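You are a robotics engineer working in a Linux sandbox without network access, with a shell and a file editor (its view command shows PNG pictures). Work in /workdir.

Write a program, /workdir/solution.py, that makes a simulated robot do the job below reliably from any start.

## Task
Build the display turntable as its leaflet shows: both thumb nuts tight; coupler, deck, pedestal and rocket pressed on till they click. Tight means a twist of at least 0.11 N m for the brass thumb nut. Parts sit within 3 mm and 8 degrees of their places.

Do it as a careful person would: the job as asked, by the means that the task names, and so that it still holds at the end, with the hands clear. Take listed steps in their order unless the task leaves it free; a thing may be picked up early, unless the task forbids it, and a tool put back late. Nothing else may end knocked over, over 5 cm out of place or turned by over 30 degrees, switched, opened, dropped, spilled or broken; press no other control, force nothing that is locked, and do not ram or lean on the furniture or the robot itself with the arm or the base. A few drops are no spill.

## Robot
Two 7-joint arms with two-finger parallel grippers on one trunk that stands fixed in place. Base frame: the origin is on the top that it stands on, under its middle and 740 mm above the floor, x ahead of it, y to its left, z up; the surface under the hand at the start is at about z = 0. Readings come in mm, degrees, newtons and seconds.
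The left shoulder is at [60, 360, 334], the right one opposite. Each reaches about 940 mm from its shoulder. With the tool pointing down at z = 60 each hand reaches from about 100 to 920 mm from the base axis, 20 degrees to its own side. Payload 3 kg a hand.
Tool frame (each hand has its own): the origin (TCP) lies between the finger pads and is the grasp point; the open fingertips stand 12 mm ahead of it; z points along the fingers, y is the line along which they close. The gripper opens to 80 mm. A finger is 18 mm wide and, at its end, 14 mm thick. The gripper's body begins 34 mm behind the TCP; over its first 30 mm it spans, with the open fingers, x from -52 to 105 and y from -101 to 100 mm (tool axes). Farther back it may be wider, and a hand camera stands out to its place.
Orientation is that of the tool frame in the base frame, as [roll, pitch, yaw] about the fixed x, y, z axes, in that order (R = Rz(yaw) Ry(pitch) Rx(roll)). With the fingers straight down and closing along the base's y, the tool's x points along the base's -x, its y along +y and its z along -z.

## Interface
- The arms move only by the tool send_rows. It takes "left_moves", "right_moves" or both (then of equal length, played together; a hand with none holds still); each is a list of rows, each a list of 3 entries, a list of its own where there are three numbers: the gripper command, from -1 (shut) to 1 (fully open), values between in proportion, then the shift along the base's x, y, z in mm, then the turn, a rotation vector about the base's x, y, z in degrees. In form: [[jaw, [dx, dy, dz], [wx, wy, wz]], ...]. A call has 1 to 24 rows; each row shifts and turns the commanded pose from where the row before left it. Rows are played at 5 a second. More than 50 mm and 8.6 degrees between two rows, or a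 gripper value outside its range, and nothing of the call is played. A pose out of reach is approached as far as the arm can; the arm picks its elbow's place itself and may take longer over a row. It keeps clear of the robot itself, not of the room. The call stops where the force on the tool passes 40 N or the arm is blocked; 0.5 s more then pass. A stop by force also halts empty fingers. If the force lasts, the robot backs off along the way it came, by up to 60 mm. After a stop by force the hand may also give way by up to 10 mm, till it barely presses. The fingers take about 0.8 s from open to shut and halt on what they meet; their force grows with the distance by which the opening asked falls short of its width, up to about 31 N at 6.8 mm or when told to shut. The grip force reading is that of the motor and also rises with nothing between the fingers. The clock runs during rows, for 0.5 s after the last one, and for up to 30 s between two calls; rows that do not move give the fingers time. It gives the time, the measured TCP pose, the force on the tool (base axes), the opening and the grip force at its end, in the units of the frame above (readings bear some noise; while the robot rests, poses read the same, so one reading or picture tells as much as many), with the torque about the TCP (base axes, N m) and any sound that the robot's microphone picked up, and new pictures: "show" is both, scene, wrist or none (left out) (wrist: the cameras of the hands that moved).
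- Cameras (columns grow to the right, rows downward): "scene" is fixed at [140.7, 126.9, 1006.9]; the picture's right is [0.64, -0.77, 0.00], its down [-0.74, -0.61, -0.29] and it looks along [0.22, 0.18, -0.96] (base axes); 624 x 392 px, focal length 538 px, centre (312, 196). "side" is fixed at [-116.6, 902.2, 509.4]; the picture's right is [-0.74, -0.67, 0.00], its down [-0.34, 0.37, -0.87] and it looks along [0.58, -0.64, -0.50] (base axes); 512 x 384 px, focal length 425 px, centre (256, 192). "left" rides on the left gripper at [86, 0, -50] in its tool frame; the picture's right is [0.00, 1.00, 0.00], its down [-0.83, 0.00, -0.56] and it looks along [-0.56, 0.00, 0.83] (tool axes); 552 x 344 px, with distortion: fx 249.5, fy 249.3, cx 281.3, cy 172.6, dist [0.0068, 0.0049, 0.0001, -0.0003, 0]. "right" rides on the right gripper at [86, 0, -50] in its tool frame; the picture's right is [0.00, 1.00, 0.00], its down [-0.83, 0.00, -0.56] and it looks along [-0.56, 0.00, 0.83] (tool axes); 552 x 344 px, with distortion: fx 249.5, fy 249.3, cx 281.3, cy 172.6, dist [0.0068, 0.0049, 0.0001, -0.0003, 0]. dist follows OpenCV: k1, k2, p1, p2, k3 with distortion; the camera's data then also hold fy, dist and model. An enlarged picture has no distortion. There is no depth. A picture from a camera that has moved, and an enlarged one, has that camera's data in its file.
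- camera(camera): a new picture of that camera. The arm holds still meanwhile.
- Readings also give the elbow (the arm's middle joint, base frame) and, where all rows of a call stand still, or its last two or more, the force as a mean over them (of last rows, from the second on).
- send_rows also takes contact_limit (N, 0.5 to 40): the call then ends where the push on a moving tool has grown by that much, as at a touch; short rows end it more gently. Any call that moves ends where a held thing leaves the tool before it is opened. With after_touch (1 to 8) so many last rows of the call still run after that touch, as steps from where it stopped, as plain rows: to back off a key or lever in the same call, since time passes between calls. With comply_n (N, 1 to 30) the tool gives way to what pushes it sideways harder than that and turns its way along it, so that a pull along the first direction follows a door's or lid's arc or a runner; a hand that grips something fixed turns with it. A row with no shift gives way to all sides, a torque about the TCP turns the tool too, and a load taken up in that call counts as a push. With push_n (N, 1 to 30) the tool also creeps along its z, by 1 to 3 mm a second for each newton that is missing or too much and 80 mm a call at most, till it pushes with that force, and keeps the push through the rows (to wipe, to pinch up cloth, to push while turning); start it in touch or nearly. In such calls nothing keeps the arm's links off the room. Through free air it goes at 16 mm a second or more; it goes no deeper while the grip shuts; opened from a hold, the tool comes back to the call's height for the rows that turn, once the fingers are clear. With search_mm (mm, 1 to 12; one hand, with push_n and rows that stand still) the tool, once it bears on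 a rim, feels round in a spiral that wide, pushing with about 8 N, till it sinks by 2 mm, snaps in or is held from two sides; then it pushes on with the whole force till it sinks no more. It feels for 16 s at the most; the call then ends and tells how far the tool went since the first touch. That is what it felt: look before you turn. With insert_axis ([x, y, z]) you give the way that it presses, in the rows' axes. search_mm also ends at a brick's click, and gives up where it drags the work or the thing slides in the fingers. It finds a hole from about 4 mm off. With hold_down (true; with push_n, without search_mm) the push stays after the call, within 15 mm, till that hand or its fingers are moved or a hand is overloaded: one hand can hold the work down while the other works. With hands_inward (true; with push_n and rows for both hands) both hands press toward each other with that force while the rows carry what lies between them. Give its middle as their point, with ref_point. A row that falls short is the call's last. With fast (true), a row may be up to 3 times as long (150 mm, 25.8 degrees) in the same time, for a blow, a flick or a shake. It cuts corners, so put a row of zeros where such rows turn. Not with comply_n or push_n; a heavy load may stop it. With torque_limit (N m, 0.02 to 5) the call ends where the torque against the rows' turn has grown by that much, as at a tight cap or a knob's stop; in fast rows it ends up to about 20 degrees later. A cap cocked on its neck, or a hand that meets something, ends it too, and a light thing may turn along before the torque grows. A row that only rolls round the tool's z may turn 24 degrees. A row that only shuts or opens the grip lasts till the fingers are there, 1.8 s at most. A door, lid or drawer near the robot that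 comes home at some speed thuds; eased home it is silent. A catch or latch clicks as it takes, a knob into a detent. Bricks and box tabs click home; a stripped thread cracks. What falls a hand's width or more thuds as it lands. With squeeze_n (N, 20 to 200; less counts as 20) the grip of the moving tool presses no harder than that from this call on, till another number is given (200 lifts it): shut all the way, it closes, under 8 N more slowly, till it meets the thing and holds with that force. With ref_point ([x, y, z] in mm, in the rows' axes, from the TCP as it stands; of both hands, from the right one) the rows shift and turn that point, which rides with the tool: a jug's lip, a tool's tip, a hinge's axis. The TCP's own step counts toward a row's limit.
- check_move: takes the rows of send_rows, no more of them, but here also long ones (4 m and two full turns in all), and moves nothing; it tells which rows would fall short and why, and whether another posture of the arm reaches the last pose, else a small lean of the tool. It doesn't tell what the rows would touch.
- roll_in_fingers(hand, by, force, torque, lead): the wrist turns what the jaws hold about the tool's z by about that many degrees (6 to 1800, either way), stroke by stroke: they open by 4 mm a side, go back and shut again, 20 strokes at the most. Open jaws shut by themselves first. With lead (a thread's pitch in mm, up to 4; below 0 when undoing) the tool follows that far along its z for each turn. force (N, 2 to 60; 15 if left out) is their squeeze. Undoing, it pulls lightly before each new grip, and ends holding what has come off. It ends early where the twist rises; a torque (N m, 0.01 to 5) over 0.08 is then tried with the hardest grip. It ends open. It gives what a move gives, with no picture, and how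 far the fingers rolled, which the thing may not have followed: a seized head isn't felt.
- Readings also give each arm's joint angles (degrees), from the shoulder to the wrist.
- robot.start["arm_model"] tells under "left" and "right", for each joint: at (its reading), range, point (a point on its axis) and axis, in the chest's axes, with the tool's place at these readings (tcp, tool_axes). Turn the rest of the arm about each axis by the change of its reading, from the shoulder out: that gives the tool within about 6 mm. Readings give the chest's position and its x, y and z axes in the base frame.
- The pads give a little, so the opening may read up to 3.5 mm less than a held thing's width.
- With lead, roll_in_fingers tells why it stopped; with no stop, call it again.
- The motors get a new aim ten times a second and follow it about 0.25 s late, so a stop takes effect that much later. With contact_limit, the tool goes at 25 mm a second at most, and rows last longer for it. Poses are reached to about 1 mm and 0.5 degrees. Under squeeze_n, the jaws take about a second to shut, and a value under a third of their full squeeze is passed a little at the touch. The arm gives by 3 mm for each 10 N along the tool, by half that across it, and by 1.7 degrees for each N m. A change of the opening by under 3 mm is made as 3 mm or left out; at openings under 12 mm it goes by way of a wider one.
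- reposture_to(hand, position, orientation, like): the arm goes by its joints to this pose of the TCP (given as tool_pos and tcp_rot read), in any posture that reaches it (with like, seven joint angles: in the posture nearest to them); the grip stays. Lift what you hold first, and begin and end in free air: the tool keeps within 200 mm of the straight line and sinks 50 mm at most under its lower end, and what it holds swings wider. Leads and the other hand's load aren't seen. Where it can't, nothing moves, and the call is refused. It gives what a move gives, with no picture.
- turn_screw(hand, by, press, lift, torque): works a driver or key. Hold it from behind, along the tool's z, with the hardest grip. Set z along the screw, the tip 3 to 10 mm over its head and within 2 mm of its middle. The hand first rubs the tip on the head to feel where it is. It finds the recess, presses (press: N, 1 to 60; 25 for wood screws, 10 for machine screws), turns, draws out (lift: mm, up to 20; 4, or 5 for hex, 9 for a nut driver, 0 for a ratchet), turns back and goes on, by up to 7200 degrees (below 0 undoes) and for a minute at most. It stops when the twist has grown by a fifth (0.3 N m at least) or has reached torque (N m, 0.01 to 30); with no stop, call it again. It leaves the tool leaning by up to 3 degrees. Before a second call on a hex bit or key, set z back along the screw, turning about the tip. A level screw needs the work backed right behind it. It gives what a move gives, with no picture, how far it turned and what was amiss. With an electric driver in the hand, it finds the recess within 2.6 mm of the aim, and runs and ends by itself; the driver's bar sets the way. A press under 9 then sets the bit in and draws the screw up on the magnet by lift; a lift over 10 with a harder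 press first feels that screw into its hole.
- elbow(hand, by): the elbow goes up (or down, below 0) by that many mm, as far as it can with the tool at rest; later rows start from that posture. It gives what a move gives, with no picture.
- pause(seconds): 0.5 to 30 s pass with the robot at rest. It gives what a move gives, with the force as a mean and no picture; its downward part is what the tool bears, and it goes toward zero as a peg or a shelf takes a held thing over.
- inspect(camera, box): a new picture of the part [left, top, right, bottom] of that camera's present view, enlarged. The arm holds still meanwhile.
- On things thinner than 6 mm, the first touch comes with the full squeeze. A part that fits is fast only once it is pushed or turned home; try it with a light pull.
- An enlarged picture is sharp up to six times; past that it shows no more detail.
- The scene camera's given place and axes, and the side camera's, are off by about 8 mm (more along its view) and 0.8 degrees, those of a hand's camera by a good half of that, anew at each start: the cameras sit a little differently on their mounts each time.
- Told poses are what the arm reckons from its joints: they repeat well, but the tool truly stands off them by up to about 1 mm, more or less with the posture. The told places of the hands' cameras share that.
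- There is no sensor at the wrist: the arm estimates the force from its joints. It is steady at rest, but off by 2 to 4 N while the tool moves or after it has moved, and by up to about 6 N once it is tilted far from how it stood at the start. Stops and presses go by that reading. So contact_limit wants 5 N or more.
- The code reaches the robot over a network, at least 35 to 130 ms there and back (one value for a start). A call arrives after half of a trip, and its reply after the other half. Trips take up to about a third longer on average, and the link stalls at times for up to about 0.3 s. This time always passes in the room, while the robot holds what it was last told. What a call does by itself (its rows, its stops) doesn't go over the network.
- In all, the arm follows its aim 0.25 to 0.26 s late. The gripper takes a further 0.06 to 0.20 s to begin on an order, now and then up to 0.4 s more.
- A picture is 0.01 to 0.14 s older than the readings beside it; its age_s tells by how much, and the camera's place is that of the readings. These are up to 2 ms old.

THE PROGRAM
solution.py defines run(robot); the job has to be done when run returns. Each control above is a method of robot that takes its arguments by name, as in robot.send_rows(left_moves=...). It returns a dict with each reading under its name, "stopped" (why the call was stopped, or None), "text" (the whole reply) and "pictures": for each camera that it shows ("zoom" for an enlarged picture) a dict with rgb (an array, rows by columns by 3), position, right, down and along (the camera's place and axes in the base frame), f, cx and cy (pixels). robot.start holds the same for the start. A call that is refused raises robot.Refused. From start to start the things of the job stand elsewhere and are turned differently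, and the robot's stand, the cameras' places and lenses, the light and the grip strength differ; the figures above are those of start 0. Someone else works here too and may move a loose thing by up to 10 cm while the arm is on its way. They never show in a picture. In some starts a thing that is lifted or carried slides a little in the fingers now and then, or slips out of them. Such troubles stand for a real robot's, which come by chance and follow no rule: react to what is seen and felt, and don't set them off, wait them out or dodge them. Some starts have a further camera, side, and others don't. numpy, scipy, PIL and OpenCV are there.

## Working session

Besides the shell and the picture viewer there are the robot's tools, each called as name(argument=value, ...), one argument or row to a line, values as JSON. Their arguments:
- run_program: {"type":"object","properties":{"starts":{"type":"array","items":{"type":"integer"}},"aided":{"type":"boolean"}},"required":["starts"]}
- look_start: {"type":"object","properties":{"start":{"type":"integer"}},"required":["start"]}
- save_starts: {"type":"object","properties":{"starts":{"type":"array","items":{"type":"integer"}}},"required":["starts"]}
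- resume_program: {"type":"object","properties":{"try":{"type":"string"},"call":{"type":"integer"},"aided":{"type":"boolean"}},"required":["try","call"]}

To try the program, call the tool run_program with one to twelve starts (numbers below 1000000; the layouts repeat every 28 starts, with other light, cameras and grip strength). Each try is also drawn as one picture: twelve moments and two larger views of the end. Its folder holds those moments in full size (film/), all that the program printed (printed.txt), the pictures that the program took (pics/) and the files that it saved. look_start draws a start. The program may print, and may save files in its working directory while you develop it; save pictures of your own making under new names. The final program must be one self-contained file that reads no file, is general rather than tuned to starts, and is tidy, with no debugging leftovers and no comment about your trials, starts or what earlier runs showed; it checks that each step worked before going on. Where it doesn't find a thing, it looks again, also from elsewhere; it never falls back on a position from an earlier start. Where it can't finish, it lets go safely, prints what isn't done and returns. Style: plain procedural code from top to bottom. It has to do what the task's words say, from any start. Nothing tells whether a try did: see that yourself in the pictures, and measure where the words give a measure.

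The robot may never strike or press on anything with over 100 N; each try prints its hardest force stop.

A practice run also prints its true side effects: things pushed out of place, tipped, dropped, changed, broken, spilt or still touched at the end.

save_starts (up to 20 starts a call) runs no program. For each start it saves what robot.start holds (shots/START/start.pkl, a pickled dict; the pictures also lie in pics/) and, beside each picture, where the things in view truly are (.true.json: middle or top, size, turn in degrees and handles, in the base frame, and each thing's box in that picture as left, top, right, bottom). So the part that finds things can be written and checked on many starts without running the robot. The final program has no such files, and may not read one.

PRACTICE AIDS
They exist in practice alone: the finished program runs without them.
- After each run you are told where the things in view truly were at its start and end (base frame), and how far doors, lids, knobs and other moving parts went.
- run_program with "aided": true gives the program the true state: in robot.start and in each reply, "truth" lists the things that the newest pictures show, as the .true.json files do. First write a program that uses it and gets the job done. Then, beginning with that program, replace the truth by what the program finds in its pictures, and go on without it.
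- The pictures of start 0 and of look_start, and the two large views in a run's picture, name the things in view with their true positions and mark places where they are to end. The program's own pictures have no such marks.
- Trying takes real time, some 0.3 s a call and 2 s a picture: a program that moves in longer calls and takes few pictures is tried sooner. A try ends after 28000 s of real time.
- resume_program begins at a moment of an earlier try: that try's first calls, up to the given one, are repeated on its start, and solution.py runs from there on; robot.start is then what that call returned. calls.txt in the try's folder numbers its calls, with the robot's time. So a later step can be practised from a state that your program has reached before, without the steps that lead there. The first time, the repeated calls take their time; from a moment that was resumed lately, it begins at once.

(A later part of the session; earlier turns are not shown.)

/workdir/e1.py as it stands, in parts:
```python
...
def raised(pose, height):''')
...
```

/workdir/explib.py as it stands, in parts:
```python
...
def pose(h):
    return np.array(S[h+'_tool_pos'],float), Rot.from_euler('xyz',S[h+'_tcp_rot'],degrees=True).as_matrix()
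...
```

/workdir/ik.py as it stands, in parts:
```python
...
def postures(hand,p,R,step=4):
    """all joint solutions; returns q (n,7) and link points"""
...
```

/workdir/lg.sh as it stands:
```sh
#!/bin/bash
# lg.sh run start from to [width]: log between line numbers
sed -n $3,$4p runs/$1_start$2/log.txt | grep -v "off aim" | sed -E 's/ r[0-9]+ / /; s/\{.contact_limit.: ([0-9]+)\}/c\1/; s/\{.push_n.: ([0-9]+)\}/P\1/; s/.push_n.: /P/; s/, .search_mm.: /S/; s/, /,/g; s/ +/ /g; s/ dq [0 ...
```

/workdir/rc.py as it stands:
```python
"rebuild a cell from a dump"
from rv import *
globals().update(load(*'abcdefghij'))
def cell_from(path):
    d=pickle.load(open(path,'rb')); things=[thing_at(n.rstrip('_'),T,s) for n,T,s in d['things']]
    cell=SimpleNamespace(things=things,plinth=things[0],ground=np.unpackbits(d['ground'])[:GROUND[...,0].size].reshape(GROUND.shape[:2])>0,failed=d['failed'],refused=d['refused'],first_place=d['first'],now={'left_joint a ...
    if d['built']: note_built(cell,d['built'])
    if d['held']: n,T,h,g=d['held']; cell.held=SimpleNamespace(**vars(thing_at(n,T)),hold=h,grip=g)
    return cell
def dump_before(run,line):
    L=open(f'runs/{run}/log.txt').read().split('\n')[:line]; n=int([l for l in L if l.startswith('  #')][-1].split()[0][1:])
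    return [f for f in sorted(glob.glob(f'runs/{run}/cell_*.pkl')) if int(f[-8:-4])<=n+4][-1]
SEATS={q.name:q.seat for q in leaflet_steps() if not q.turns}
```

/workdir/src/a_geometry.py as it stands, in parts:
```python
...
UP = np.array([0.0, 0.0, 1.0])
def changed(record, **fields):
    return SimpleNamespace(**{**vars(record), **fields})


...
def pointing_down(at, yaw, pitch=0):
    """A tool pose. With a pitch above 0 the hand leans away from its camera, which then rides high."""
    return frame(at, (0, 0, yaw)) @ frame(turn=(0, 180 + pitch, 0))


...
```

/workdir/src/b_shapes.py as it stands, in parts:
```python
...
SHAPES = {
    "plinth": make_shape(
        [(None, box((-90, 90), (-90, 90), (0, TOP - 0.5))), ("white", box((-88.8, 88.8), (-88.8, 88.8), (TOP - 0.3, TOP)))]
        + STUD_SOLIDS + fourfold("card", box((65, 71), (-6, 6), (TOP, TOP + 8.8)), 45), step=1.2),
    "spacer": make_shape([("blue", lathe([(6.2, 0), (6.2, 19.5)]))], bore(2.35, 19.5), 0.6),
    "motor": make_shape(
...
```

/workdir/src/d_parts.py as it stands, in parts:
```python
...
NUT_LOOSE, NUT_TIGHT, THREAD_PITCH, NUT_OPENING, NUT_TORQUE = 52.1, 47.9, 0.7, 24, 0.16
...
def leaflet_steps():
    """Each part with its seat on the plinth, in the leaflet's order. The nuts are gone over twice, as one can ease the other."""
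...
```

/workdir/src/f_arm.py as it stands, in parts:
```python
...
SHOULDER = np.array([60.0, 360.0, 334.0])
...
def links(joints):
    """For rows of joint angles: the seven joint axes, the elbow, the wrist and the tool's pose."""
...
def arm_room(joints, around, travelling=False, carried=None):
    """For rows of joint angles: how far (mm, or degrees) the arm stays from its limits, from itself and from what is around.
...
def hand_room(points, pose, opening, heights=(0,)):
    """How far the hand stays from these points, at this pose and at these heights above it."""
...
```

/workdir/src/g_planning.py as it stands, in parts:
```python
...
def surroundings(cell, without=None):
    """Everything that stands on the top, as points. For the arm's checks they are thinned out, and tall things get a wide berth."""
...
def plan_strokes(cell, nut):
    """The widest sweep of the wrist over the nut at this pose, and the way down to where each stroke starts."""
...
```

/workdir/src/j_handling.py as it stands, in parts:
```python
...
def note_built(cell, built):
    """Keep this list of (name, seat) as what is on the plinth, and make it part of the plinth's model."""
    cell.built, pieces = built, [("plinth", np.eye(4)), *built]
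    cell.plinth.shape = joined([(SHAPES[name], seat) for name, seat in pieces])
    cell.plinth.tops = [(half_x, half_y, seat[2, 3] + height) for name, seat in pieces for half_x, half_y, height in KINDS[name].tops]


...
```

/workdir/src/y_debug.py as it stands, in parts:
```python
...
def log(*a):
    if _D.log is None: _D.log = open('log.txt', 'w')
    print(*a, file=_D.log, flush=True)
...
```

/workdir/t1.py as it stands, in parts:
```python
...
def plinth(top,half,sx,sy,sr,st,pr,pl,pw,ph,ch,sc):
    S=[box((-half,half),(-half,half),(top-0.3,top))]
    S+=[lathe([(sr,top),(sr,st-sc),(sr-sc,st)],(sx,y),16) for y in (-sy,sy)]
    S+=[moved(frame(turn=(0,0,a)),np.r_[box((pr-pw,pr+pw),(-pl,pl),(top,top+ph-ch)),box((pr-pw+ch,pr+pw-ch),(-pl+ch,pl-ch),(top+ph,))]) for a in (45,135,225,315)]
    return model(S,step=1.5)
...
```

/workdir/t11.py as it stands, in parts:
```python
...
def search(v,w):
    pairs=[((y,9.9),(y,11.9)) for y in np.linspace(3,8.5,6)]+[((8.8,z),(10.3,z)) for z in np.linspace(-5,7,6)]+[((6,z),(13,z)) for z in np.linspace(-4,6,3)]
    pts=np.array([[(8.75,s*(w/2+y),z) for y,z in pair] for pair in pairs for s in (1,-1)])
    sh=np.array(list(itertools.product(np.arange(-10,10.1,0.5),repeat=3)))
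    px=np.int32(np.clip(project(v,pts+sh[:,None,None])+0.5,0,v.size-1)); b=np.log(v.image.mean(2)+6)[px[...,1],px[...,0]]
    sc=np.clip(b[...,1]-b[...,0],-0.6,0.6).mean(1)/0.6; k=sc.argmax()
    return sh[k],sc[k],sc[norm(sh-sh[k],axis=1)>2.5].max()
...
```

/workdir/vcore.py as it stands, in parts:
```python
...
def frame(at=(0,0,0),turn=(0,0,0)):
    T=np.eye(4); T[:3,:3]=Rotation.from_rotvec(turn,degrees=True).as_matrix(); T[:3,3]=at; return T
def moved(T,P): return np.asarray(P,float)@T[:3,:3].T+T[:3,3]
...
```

```bash
cd /workdir; cat > tw.py <<'EOF'
"tightening story: tw.py RUN"
import sys,glob,re
for f in sorted(glob.glob(f'runs/{sys.argv[1]}_*/log.txt')):
    out=''; on=False; y0=None
    for l in open(f):
        if l.startswith('====='):
            if on and y0 is not None: out+=f'<{y-y0:+.0f}>'
            on=l.split()[2]=='True'; y0=None
            if on: out+=' | '
        elif on and l.startswith('strokes'): out+=l.split()[1]+':'
        elif on and l.startswith('track'):
            y=float(l.split(']')[0].split()[-1]); y0=y if y0 is None else y0
        elif on and ' roll0' in l: out+=('S'+re.search(r'rolled: (-?[0-9]+)',l)[1]+' ') if 'twist' in l else '.' if 'stopped' not in l else 'X'
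        elif on and l.startswith('twist'): out+=f"t{l.split()[1]}/{float(l.split()[2]):.0f} "
        elif on and l.startswith('TROUBLE'): out+='!'
    print(f[14:17],out)
EOF
python tw.py 046; grep -n -E "^(track|plinth|=====)" runs/046_start341/log.txt | awk '{print $1,$2,$3,$4,$7,$8,$9}' | tail -32 | tr '\n' ';'
```

```text
332  | 96:.....S2 t24/0 S2 t24/0 <-1> | 96:......<-7> | 96:S2 t24/0 .........S2 t24/0 <-0> | 96:.S1 t24/0 ......<-5>
333  | 96:....S2 t24/-0 S0 t24/0 <-0> | 96:......S2 t24/-0 S1 t24/0 <-1> | 96:S1 t24/0 S0 t24/0 <-0> | 96:S1 t24/-0 S2 t24/-0 <+0>
334  | 120:....S2 t24/0 S1 t24/-0 <-1> | 120:.....S7 t24/0 S1 t24/-0 <-1> | 96:S0 t24/0 S0 t24/0 <+0> | 96:S1 t24/0 S1 t24/-0 <-0>
335  | 96:......S1 t24/0 S1 t24/-0 <-1> | 96:.....S2 t24/0 S1 t24/-0 <-1> | 96:S1 t24/0 S1 t24/2 <-2> | 96:S0 t24/4 <-4>
336  | 96:......S1 t24/0 S2 t24/0 <-1> | 96:......S2 t24/0 .....<-10> | 96:S1 t24/3 <-3> | 96:....S0 t24/-0 .S2 t24/1 <-1>
337  | 96:....S2 t24/0 S2 t24/0 <-1> | 96:....S1 t24/-0 S1 t24/-0 <-1> | 96:...S2 t24/0 S0 t24/0 <-0> | 96:..S1 t24/2 S2 t24/-0 <-3>
338  | 96:....S2 t24/0 S1 t24/0 <-2> | ! | ! | ! | ! | ! | ! | ! | !
339  | 96:.....S2 t24/0 S1 t24/0 <-1> | 96:....S2 t24/0 ...S1 t24/0 <-6> | 96:.S1 t24/0 ..S1 t24/0 <-0> | 96:S2 t24/0 S2 t24/0 <+0>
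340  | 96:.....S1 t24/0 S0 t24/0 <-1> | 96:......S0 t24/0 S2 t24/0 <-1> | 96:S0 t24/0 ....S1 t24/0 <-0> | 96:S2 t24/0 S1 t24/0 <-0>
341  | 120:....S1 t24/0 ...S2 t24/0 <-1> | 96:......S1 t24/0 .............S1 t24/-0 <-2> | 96:S2 t24/0 S1 t24/0 <-0> | 96:S1 t24/0 S1 t24/1 <-1>
342  | 96:...S2 t24/0 S2 t24/0 <-1> | 96:.....S2 t24/0 S2 t24/1 <-1> | 96:S1 t24/0 S2 t24/0 <-0> | 96:S1 t24/0 S2 t24/0 <-0>
343  | 120:.....S10 t24/0 S1 t24/-0 <-1> | 96:.....S2 t24/0 .S0 t24/0 <-1> | 96:S0 t24/1 S1 t24/0 <-1> | 96:S1 t24/0 S2 t24/0 <-0>
743:track [291.8 120.39 -0.04 -94.57] 0.91 T?;749:track [291.67 120.86 -0.37 -94.61] 0.99 T?;762:track [292.03 120.33 -0.03 -94.63] 0.87 T?;764:===== post False 1076.7   ;791:track [290.99 121.24 -0.47 -94.48] 0.87 T?;797:track [290.7 120.95 -0.25 -94.51] 0.8 T?;810:track [290.56 121.04 -0.39 -94.41] 0.85 T?;812:===== post False 1120.2   ;859:track [290.56 120.55 -0.78 -94.52] 0.82 T?;865:track [290.91 120.49 -0.49 -94.5 ] 0.84;878:track [290.49 120.28 -0.34 -94.43] 0.81 T?;880:===== post False 1212.0   ;912:track [291.37 120.5 -0.74 -94.48] 0.85 T?;918:track [291.57 120.69 -0.45 -94.41] 0.74 T?;931:track [291.59 120.5 -0.78 -94.47] 0.83 T?;933:===== coupler False 1284.3   ;996:track [290.67 120.68 -0.46 -94.43] 0.87 T?;1002:track [291.14 120.83 -0.61 -94.53] 0.78 T?;1012:track [291.04 120.97 -0.62 -94.55] 0.78 T?;1038:track [290.4 120.87 -0.56 -94.47] 0.86 T?;1040:===== deck False 1390.0   ;1069:track [290.92 120.48 -0.94 -94.52] 0.9 T?;1075:track [290.8 120.38 -1.41 -94.54] 0.99 T?;1088:track [290.91 120.29 -1.03 -94.5 ] 0.96;1090:===== pedestal False 1437.1   ;1117:track [290.83 120.92 -1.13 -94.47] 0.93 T?;1123:track [290.83 120.7 -1.12 -94.39] 0.91 T?;1142:track [290.56 120.76 -1.06 -94.49] 0.9 T?;1144:===== rocket False 1486.0   ;1169:track [290.54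 122.38 -0.89 -94.73] 0.81 T?;1175:track [290.35 121.3 -0.7 -94.1 ] 0.69;1194:track [290.69 121.25 -0.4 -94.56] 0.71 T?;
```

```bash
cd /workdir; tail -22 runs/046_start341/log.txt | cut -c1-260; ls runs/046_start341 | tail -8; tail -5 runs/046_start341/calls.txt | cut -c1-250
```

```text
   off aim [-0.23 -0.19 -0.21] [-0.36 -0.24  0.05] True
  #951 t1522.6 r2404 send16{'contact_limit': 7} [290.4, 116.5, 150.1] [-179.2, 61.4, -92.9] F[-2.3, -2.4, 1.8] w23.8 g38.1 stopped in row 16 (left hand): the force on the tool changed by as much as was asked; the commanded pose now lies on the row's line, as f
   off aim [-0.12 -0.15 -0.12] [0.14 0.06 3.35] False
gap 1.8 of 11 peck 0
  #952 t1524.0 r2408 send4{'push_n': 8} [290.5, 116.4, 149.9] [-179.3, 61.6, -93.0] F[-3.2, -2.2, 8.6] w23.8 g37.8 
gap at 8 1.6 
  #953 t1525.3 r2411 send4{'push_n': 14} [290.6, 116.2, 149.7] [-179.3, 61.7, -93.0] F[-4.0, -1.2, 16.3] w23.8 g38.1 
gap at 14 1.4 
  #954 t1526.7 r2414 send4{'push_n': 22} [290.7, 116.4, 148.7] [-179.4, 61.7, -93.0] F[-4.4, -0.1, 18.8] w23.8 g38.0 heard: snap
gap at 22 0.4  snap
  #955 t1528.1 r2417 send1 [290.6, 116.6, 148.7] [-179.6, 61.6, -93.2] F[-2.9, -3.4, 1.0] w31.9 g0.1 
  #956 t1529.2 r2417 send3 [290.6, 116.7, 160.1] [-179.6, 61.6, -93.3] F[-1.7, -3.3, 0.0] w31.9 g0.2 
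   off aim [-0.09  0.1  -0.12] [-0.1  0.3 -4.6] False
  #957 t1530.2 r2418 send2 [290.3, 116.3, 194.4] [-179.6, 61.5, -93.2] F[-2.9, -2.2, 0.8] w31.9 g0.0 
   off aim [-0.1   0.01  0.1 ] [-0.3  -0.4   0.41] True
  #958 t1531.3 r2419 send1 [290.3, 116.3, 194.1] [-179.7, 61.6, -93.3] F[-3.0, -2.2, 0.7] w79.7 g0.1 
track [290.69 121.25  -0.4    0.    -0.   -94.56] 0.71 T? 
seen rocket [-0.07 -0.1   0.09  0.    0.   -0.37] [0.78, 0.78, 0.35, 0.31, 0.26] T?
  #962 t1534.8 r2423 send1 [290.3, 116.9, 193.7] [-179.8, 62.1, -94.2] F[-2.6, -3.0, 0.8] w79.7 g0.0 
   off aim [ 0.09 -0.1   0.11] [-0.02 -0.78 -0.29] True
  #963 t1538.4 r2428 repo0 [325.6, 144.9, 238.0] [-131.6, -8.3, 48.3] F[-2.9, -3.2, -2.6] w79.7 g0.0 dq 7 dp [ 0.25 -0.14 -0.04] q[ 41.   4.   1. 130.  -5.  95. -84.] like[ 35.   4.   8. 130.  -6.  95. -83.] 
  #964 t1541.5 r2430 repo0 [418.6, 176.3, 380.8] [-180.0, -33.9, 179.9] F[-3.7, -3.6, -1.9] w79.7 g0.2 dq 3 dp [ 0.21 -0.01  0.05] q[ 15.  -7.   6. 117.  12. 101.  19.] like[ 12.  -7.   9. 117.  12. 101.  19.] 
dbg_0961_seen.jpg
dbg_0961_seen.pkl
film.png
log.txt
printed.txt
solution.py
study_0691.pkl
study_0738.pkl
960 1533.5 s inspect
961 1533.7 s inspect
962 1534.8 s send_rows
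963 1538.4 s reposture_to
964 1541.5 s reposture_to
```

View /workdir/runs/046_start341/film.png

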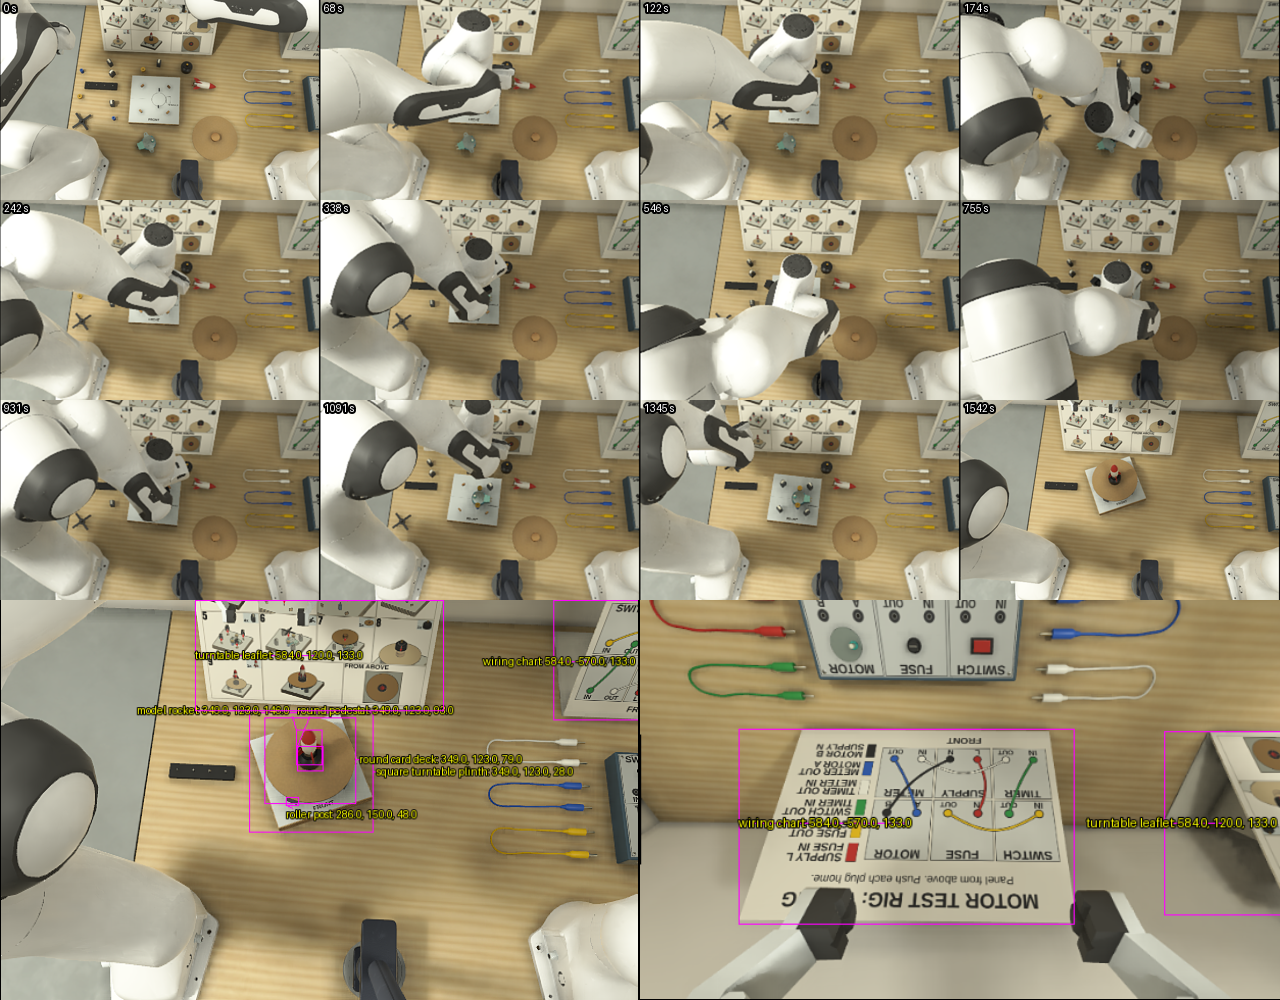

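```bash
cd /workdir; export OMP_NUM_THREADS=1 OPENBLAS_NUM_THREADS=1; cat > t49.py <<'EOF'
"exact hand clearance along the last joint move"
from rc import *
import re
for run in sorted(glob.glob('runs/046_*')):
    L=open(run+'/log.txt').read().split('\n'); S=[k for k,l in enumerate(L) if l.startswith('seen rocket')]
    if not S: continue
    cell=cell_from(sorted(glob.glob(run+'/cell_*.pkl'))[-1]); tr=[l for l in L[:S[-1]] if l.startswith('track')][-1]; v=np.array(tr.split('[')[1].split(']')[0].split(),float)
    P=frame(v[:3],v[3:]); pts=moved(P@frame((0,0,102.4)),SHAPES['rocket'].skin)
    m=[l for l in L[:S[-1]] if l.startswith('mount')][-1]; q=np.array(m.split('[')[2].split(']')[0].split(),float)
    out=[]
    for l in L[S[-1]:]:
        if ' repo' in l:
            g=np.array(re.search(r'like\[(.*?)\]',l)[1].split(),float); T=links(np.linspace(q,g,40))[3]; out.append([round(hand_room(pts,t,80)) for t in T[::2]]); q=g
    print(run[-3:],out[0])
EOF
python t49.py
```

```text
332 [12, 12, 12, 12, 12, 12, 12, 12, 12, 12, 12, 12, 12, 12, 12, 12, 12, 12, 12, 12]
333 [12, 12, 12, 12, 12, 12, 12, 12, 12, 12, 12, 12, 12, 12, 12, 12, 12, 12, 12, 12]
334 [12, 12, 12, 12, 12, 12, 12, 12, 12, 12, 12, 12, 12, 12, 12, 12, 12, 12, 12, 12]
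335 [12, 12, 12, 12, 12, 12, 12, 12, 12, 12, 12, 12, 12, 12, 12, 12, 12, 12, 12, 12]
336 [12, 12, 12, 12, 12, 12, 12, 12, 12, 12, 12, 12, 12, 12, 12, 12, 12, 12, 12, 12]
337 [12, 12, 12, 12, 12, 12, 12, 12, 12, 12, 12, 12, 12, 12, 12, 12, 12, 12, 12, 12]
339 [12, 12, 12, 12, 12, 12, 12, 12, 12, 12, 12, 12, 12, 12, 12, 12, 12, 12, 12, 12]
340 [12, 12, 12, 12, 12, 12, 12, 12, 12, 12, 12, 12, 12, 12, 12, 12, 12, 12, 12, 12]
341 [12, 12, 12, 12, 12, 12, 10, 5, 1, 0, 0, 0, 0, 0, 4, 11, 12, 12, 12, 12]
342 [12, 12, 12, 12, 12, 12, 12, 12, 12, 12, 12, 12, 12, 12, 12, 12, 12, 12, 12, 12]
343 [12, 12, 12, 12, 12, 12, 12, 12, 12, 12, 12, 12, 12, 12, 12, 12, 12, 12, 12, 12]
```

```bash
cd /workdir; export OMP_NUM_THREADS=1 OPENBLAS_NUM_THREADS=1; cat > t50.py <<'EOF'
from rc import *
cell=cell_from('runs/046_start338/cell_0179.pkl'); S=leaflet_steps()
cell.things=[t for t in cell.things if t.name!='nut']
note_built(cell,cell.built+[('nut',S[4].seat)]); cell.plinth.pose=frame((280.06,313.58,0.05),(0,0,-96.17))
nut=cell.plinth.pose@S[6].seat; print(nut[:3,3], norm((nut[:3,3]-SHOULDER)[:2]))
around=changed(surroundings(cell),opening=NUT_OPENING); at=nut[:3,3]+16*UP
for yaw in range(0,360,12):
    o=f'{yaw:3d} hand {hand_room(around.points,pointing_down(at,yaw),27):.1f} '
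    for dz in (0,4,22,45):
        J=postures(raised(pointing_down(at,yaw),dz)); J=J[abs(J[:,2])<120]
        if len(J): r=arm_room(J,around); o+=f' | {r.max():5.1f} {arm_room(J,around,True).max():5.1f}'+(str(J[r.argmax()].round().astype(int).tolist()) if dz==0 else '')
    print(o)
for d in ((0,0),(3,0),(6,0),(10,0),(20,0),(0,-20),(0,-37)):
    c=changed(cell); P=changed(cell.plinth,pose=frame((*d,0))@cell.plinth.pose); c.plinth=P; c.things=[P]+cell.things[1:]
    w=plan_strokes(c,P.pose@S[6].seat); print(d,w and (w.sweep,round(w.cost),w.joints.round()))
EOF
python t50.py
```

```text
[247.24 303.05  47.95] 195.7081019706831
  0 hand 4.5  | -13.2 -18.2[37, 9, -29, 162, -155, -11, -197] | -12.9 -17.9 | -10.0 -15.0 |  -2.2 -19.7
 12 hand 4.5  |  -0.7  -5.7[-18, 10, 50, 165, 137, -11, -93] |  -0.5  -5.5 |   2.1  -2.9 |   0.3 -19.7
 24 hand 4.5  |  15.8  10.8[-18, 10, 50, 165, 137, -11, -81] |  15.9  10.9 |  18.2   2.4 |   0.3 -19.7
 36 hand 4.5  |  12.6   7.6[-10, 10, 40, 164, 146, -11, -81] |  12.6   7.6 |  14.0   2.4 |   0.3 -19.7
 48 hand 4.5  |   1.0  -4.0[-18, 10, 50, 165, 137, -11, -57] |   1.0  -4.0 |   2.6  -2.4 |   0.3 -19.7
 60 hand 4.5  |  -7.1 -12.1[-18, 10, 50, 165, 137, -11, -45] |  -7.1 -12.1 |  -5.5 -10.5 |   0.3 -19.7
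 72 hand 4.5  | -10.7 -15.7[-34, 12, 71, 170, 117, -13, -9] | -10.7 -15.7 |  -9.0 -14.0 |  -3.0 -19.7
 84 hand 1.1  |  -9.1 -14.1[-42, 15, 80, 173, 106, -15, 15] |  -9.1 -14.1 |  -7.4 -12.4 |  -1.5 -19.7
 96 hand 0.6  |  -2.7  -7.7[-28, 11, 64, 169, 124, -12, 7] |  -2.7  -7.7 |  -1.1  -6.1 |   0.3 -19.7
108 hand 1.4  |   7.7   2.7[-28, 11, 64, 169, 124, -12, 19] |   7.7   2.7 |   9.1   2.4 |   0.3 -19.7
120 hand 0.6  |  20.7  15.0[41, 9, -36, 163, -149, -11, -85] |  20.7  14.7 |  18.7   2.4 |   0.3 -19.7
132 hand 1.1  |  23.0  15.0[39, 9, -33, 162, -152, -11, -69] |  22.7  14.7 |  18.7   2.4 |   0.3 -19.7
144 hand 4.5  |  23.0  15.0[39, 9, -33, 162, -152, -11, -57] |  22.7  14.7 |  18.7   2.4 |   0.3 -19.7
156 hand 4.5  |  23.0  15.0[39, 9, -33, 162, -152, -11, -45] |  22.7  14.7 |  18.7   2.4 |   0.3 -19.7
168 hand 4.5  |  23.0  15.0[39, 9, -33, 162, -152, -11, -33] |  22.7  14.7 |  18.7   2.4 |   0.3 -19.7
180 hand 4.5  |  23.0  15.0[39, 9, -33, 162, -152, -11, -21] |  22.7  14.7 |  18.7   2.4 |   0.3 -19.7
192 hand 4.5  |  23.0  15.0[39, 9, -33, 162, -152, -11, -9] |  22.7  14.7 |  18.7   2.4 |   0.3 -19.7
204 hand 4.5  |  23.0  15.0[39, 9, -33, 162, -152, -11, 3] |  22.7  14.7 |  18.7   2.4 |   0.3 -19.7
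216 hand 4.5  |  12.6   7.6[-13, 10, 43, 164, 143, -11, 103] |  12.6   7.6 |  14.0   2.4 |   0.3 -19.7
228 hand 4.5  |   1.0  -4.0[34, 9, -26, 162, -158, -11, 35] |   1.0  -4.0 |   2.6  -2.4 |   0.3 -19.7
240 hand 4.5  |  -7.1 -12.1[138, -15, -100, 173, 106, -15, -189] |  -7.1 -12.1 |  -5.5 -10.5 |   0.3 -19.7
252 hand 4.5  | -10.7 -15.7[141, -14, -103, 172, 110, -14, -181] | -10.7 -15.7 |  -9.0 -14.0 |  -3.0 -19.7
264 hand 1.1  |  -9.1 -14.1[146, -12, -109, 170, 117, -13, -177] |  -9.1 -14.1 |  -7.4 -12.4 |  -1.5 -19.7
276 hand 0.6  |  -2.7  -7.7[34, 9, -26, 162, -158, -11, 83] |  -2.7  -7.7 |  -1.1  -6.1 |   0.3 -19.7
288 hand 1.4  |   7.7   2.7[0, 9, 26, 162, 158, -11, -205] |   7.7   2.7 |   9.1   2.4 |   0.3 -19.7
300 hand 0.6  |  20.7  15.0[-5, 9, 33, 163, 152, -11, -185] |  20.7  14.7 |  18.7   2.4 |   0.3 -19.7
312 hand 1.1  |   5.4   0.4[0, 9, 26, 162, 158, -11, -181] |   5.6   0.6 |   8.1   2.3 |   0.3 -19.7
324 hand 4.5  |  -8.9 -13.9[0, 9, 26, 162, 158, -11, -169] |  -8.6 -13.6 |  -5.8 -10.8 |   0.3 -19.7
336 hand 4.5  | -17.8 -22.8[2, 9, 22, 161, 161, -11, -161] | -17.5 -22.5 | -14.5 -19.5 |  -6.3 -19.7
348 hand 4.5  | -19.3 -24.3[0, 9, 26, 162, 158, -11, -145] | -19.1 -24.1 | -16.0 -21.0 |  -7.7 -19.7
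(0, 0) None
(3, 0) (48, 206, array([-69.,  11.,  94., 156., 156., -27.,  59.]))
(6, 0) (48, 187, array([-68.,  11.,  93., 156., 154., -27.,  60.]))
(10, 0) (72, 150, array([-64.,  10.,  88., 155., 158., -27.,  79.]))
(20, 0) (96, 144, array([-87.,  10., 110., 159., 157., -26., -64.]))
(0, -20) (48, 177, array([-61.,  10.,  91., 155., 157., -27.,  63.]))
(0, -37) (72, 157, array([-52.,  12.,  87., 154., 154., -27., -50.]))
```

```bash
cd /workdir; export OMP_NUM_THREADS=1 OPENBLAS_NUM_THREADS=1; n=$(grep -n "have not closed" runs/046_start337/log.txt | cut -d: -f1); ./lg.sh 046 337 $((n-24)) $((n)) 200; echo ...; sed -n "$((n+1)),$((n+150))p" runs/046_start337/log.txt | grep -E "^(study|plan|close|hold|set down|mount|TROUBLE|=====|seen)" | cut -c1-170; for s in runs/046_*; do echo -n "${s: -3} study:"; grep -c "^study" $s/log.txt | tr '\n' ' '; echo -n "surveys:"; grep -c "^stock" $s/log.txt | tr '\n' ' '; echo -n "pecks:"; grep "^gap .* peck" $s/log.txt | awk '{print $NF}' | sort -n | tail -1 | tr '\n' ' ';  echo -n "search:"; grep -c "after search" $s/log.txt | tr '\n' ' '; echo -n "setdowns:"; grep -c "^set down" $s/log.txt | tr '\n' ' '; echo -n "minclose:"; grep "^close" $s/log.txt | awk '{print $2,$3}' | sort -n | head -2 | tr '\n' ' '; echo -n " minseen:"; grep "^seen" $s/log.txt | sed -E 's/^seen ([a-z]+) \[[^]]*\] \[([^]]*)\].*/\1 \2/; s/,//g' | awk '{m=0; for(i=2;i<=NF;i++) if($i>m) m=$i; print m,$1}' | sort -n | head -2 | tr '\n' ' '; echo -n " minhold:"; grep "^hold" $s/log.txt | awk '{print $NF,$2}' | sort -n | head -1; done
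```

```text
new spacer [182.23 263.65 9.75] lean 0 yaw -0 sure 0.67 T?
new rocket [468.31 91.2 15.2 ] lean 102 yaw -268 sure 0.62 T?
new coupler [296.96 649.84 12.75] lean 0 yaw 23 sure 0.60 T?
new pedestal [581.06 153.06 20.5 ] lean 0 yaw 0 sure 0.53 T?
new post [496.13 426.62 20.51] lean 0 yaw -210 sure 0.49 T?
new post [211.5 479.21 20.51] lean 0 yaw 45 sure 0.49 T?
new post [420.04 490.59 20.51] lean 0 yaw -191 sure 0.48 T?
new motor [301.28 520.59 17.35] lean 0 yaw -101 sure 0.43 T?
new post [172.31 582.05 20.51] lean 0 yaw -201 sure 0.42 T?
stock ['coupler:0.60','deck:0.70','leaflet:1.00','motor:0.43','nut:0.68','nut:0.80','pedestal:0.53','plinth:1.00','post:0.42','post:0.48','post:0.49','post:0.49','rack:0.75','rocket:0.62','spacer:0.67
plan (84,False,([182.87, 261.26, 17.97, -85.39,-111.28, -35.37]),([45., -5., 6.,153.,-17., 74.,-13.])) spacer [182.23 263.65 9.75] lean 0 yaw -0 sure 0.67 
 #33 t70.5 send1 [317.4,353.6,205.1] [D,-10.0,-180.0] F[0.7,1.2,0.1] w21.1 
 #34 t74.0 repo0 [264.6,195.0,165.3] [D,-45.2,105.0] F[0.9,1.7,-0.4] w21.1 
 #35 t75.5 send5 [182.5,261.5,87.8] [D,-45.2,105.0] F[0.6,0.8,0.1] w21.1 
 #36 t76.9 send1 [182.7,261.4,87.9] [D,-45.1,105.0] F[0.6,0.8,-0.1] w79.5 
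close 0.85 spacer [181.64 264.7 9.75] lean 0 yaw -0 sure 0.65 T?
 #40 t81.3 send1 [182.7,261.4,87.9] [D,-45.1,105.0] F[0.5,0.9,0.0] w21.1 
 #41 t83.3 send7c12 [182.2,262.3,57.9] [D,-45.2,105.0] F[1.2,1.1,0.5] w21.1 
 #42 t85.6 send9c9 [182.4,262.5,18.2] [D,-45.1,105.0] F[-0.5,1.6,0.0] w21.1 
 #43 t86.6 send1 [182.4,262.6,18.2] [D,-45.1,105.0] F[-0.4,1.4,-0.2] w0.0 
 #44 t87.7 send1 [182.4,262.6,18.2] [D,-45.1,105.0] F[-0.4,1.6,-0.1] w21.1 
TROUBLE the fingers have not closed on the spacer as they should
...
===== spacer False 87.7
study 0.08 spacer [154.24 296.28  19.82] lean 148 yaw -49 sure 0.00 T?
study 0.94 spacer [491.94 605.7    9.75] lean 180 yaw -208 sure 0.85 T?
plan None spacer [491.94 605.7    9.75] lean 180 yaw -208 sure 0.85 
study 0.83 spacer [492.67 582.32   9.75] lean 0 yaw -1 sure 0.75 T?
plan (31, True, array([492.67, 582.32,  19.  ,  24.55, 178.32,  -0.  ]), array([-24.,   4.,  -3., 140.,   0.,  36., -43.])) spacer [492.67 582.32   9.75] lean 0 yaw -1 su
close 0.93 spacer [492.24 582.34   9.75] lean 0 yaw -1 sure 0.85 T?
mount [378.95 347.51  45.28  18.07 179.09  -0.  ] [-52. -44.  66. 166.  54.  51. -47.] 28
hold spacer [-0.3  -0.03  0.86 -0.05 -0.02  0.  ] 0.96
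hold spacer [-0.11 -0.01  0.06 -0.01  0.08 -0.  ] 0.96
seen spacer [ 0.23 -0.37  0.04 -0.   -0.    0.  ] [0.83, 0.83, 0.36, 0.39, 0.3, 0.23, 0.22, 0.24, 0.04, 0.06, 0.07] T?
===== spacer False 277.0
study 0.91 spacer [104.26 222.33   9.75] lean 0 yaw 9 sure 0.84 T?
plan (75, False, array([ 105.35,  219.88,   17.75,  -73.34, -112.45,  -34.2 ]), array([ 61., -19.,   8., 167.,   4.,  82.,  -1.])) spacer [104.26 222.33   9.75] lean 0 ya
close 0.92 spacer [103.82 222.89   9.75] lean 0 yaw 9 sure 0.77 T?
332 study:5 surveys:1 pecks:1 search:0 setdowns:5 minclose:0.07 motor 0.15 spacer  minseen:0.68 motor 0.69 nut  minhold:0.6 nut
333 study:3 surveys:3 pecks:3 search:0 setdowns:0 minclose:0.06 coupler 0.58 nut  minseen:0.68 motor 0.69 nut  minhold:0.61 motor
334 study:2 surveys:2 pecks:2 search:0 setdowns:2 minclose:0.40 nut 0.53 pedestal  minseen:0.62 motor 0.67 nut  minhold:0.59 motor
335 study:0 surveys:1 pecks:0 search:0 setdowns:4 minclose:0.60 motor 0.61 motor  minseen:0.64 motor 0.71 nut  minhold:0.61 motor
336 study:2 surveys:3 pecks:0 search:0 setdowns:4 minclose:0.58 motor 0.65 nut  minseen:0.69 motor 0.69 nut  minhold:0.53 post
337 study:12 surveys:8 pecks:2 search:0 setdowns:4 minclose:0.37 nut 0.50 nut  minseen:0.68 motor 0.69 nut  minhold:0.59 motor
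338 study:0 surveys:1 pecks:0 search:0 setdowns:0 minclose:0.60 motor 0.68 nut  minseen:0.58 motor 0.75 nut  minhold:0.62 motor
339 study:5 surveys:3 pecks:1 search:0 setdowns:4 minclose:0.27 post 0.61 motor  minseen:0.69 nut 0.69 nut  minhold:0.52 rocket
340 study:1 surveys:1 pecks:5 search:0 setdowns:2 minclose:0.20 nut 0.61 deck  minseen:0.62 motor 0.7 nut  minhold:0.55 motor
341 study:2 surveys:1 pecks:2 search:0 setdowns:1 minclose:0.21 post 0.53 pedestal  minseen:0.64 nut 0.65 motor  minhold:0.58 nut
342 study:0 surveys:1 pecks:10 search:0 setdowns:2 minclose:0.57 motor 0.66 deck  minseen:0.68 nut 0.7 nut  minhold:0.63 post
343 study:5 surveys:2 pecks:0 search:0 setdowns:3 minclose:0.57 deck 0.64 nut  minseen:0.53 motor 0.65 nut  minhold:0.61 motor
```

```bash
cd /workdir; export OMP_NUM_THREADS=1 OPENBLAS_NUM_THREADS=1; for s in runs/046_*; do echo -n "${s: -3}: "; awk '/^=====/{if(p>0)printf "%s:%d ",n,p; n=$2; p=0} /^gap .* peck/{p=$NF} END{if(p>0)printf "%s:%d",n,p; print ""}' $s/log.txt; done; n=$(grep -n "peck 10" runs/046_start342/log.txt | cut -d: -f1); sed -n "$((n-100)),$((n+14))p" runs/046_start342/log.txt | grep -E "^(study|plan|close|hold|set down|mount|TROUBLE|=====|seen|track|sharpen|gap)" | cut -c1-150; grep -E "^(fingers|level)" runs/046_start342/log.txt
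```

```text
332: pedestal:1 
333: spacer:1 nut:3 nut:1 
334: nut:2 rocket:1
335: 
336: 
337: coupler:2 
338: 
339: coupler:1 deck:1 
340: post:1 coupler:5 
341: nut:1 nut:2 coupler:2 
342: nut:4 nut:1 post:10 coupler:2 
343: 
mount [ 256.7   169.32   46.05  -69.67 -150.82   -9.17] [ 42. -24.   4. 167.   0.  52.  -5.] 19
hold post [ 0.    0.03  1.19  0.06  0.92 -0.12] 0.63
track [300.1  118.52   0.03   0.    -0.   -94.36] 0.96 T? 
hold post [ 0.35  0.05  0.47 -0.15  0.48 -0.1 ] 0.75
track [300.6  118.24  -0.4    0.    -0.   -94.4 ] 1.0 T? 
sharpen [-0.33  0.29 -0.  ] 0.77
gap 7.7 of 8.3 peck 0
hold post [ 0.45  0.04 -0.06 -0.22  0.45  0.08] 0.69
track [300.43 118.01  -0.11   0.    -0.   -94.45] 0.99 T? 
sharpen [-0.33  0.29 -0.  ] 0.79
gap 10.0 of 8.3 peck 1
gap 8.3 of 8.3 peck 2
gap 10.1 of 8.3 peck 3
gap 7.3 of 8.3 peck 4
gap 8.5 of 8.3 peck 5
hold post [-0.77 -0.09 -0.21  0.36 -1.73  0.11] 0.83
track [300.35 118.06  -0.3    0.    -0.   -94.39] 1.0 T? 
sharpen [-0.27  0.31  0.  ] 0.74
gap 8.3 of 8.3 peck 6
hold post [-0.02 -0.01  0.02  0.01  0.05  0.03] 0.83
track [300.35 118.26  -0.41   0.    -0.   -94.38] 1.0 T? 
sharpen [-0.23  0.19 -0.  ] 0.9
gap 7.9 of 8.3 peck 7
gap 8.4 of 8.3 peck 8
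gap 8.2 of 8.3 peck 9
gap -0.1 of 8.3 peck 10
track [300.32 118.66   0.43   0.    -0.   -94.55] 0.87 T? 
seen post [ 0.11  0.52 -0.84  0.    0.    0.17] [0.9, 0.48, 0.34, 0.32] T?
===== post False 1045.2
plan (89, True, array([548.47, 389.17,  24.29,  80.9 , 140.43, -14.27]), array([ -7.,   3.,   2., 143.,  37.,  31., -97.])) post [549.08 388.13  20.51
fingers [-8.06 -0.34  4.42 -0.   -0.    0.15] 0.9927272727272726
level [300.07 119.46  -0.17   0.26   0.19 -91.65] 0.9886172844889638
fingers [ 0.09 -0.4  -0.01  0.   -0.   -0.24] 0.9781818181818184
level [299.92 118.23  -0.28  -0.03  -0.03 -91.89] 0.9890196754001427
fingers [ 0.    0.05  0.    0.   -0.   -0.01] 0.9774957912618464
```

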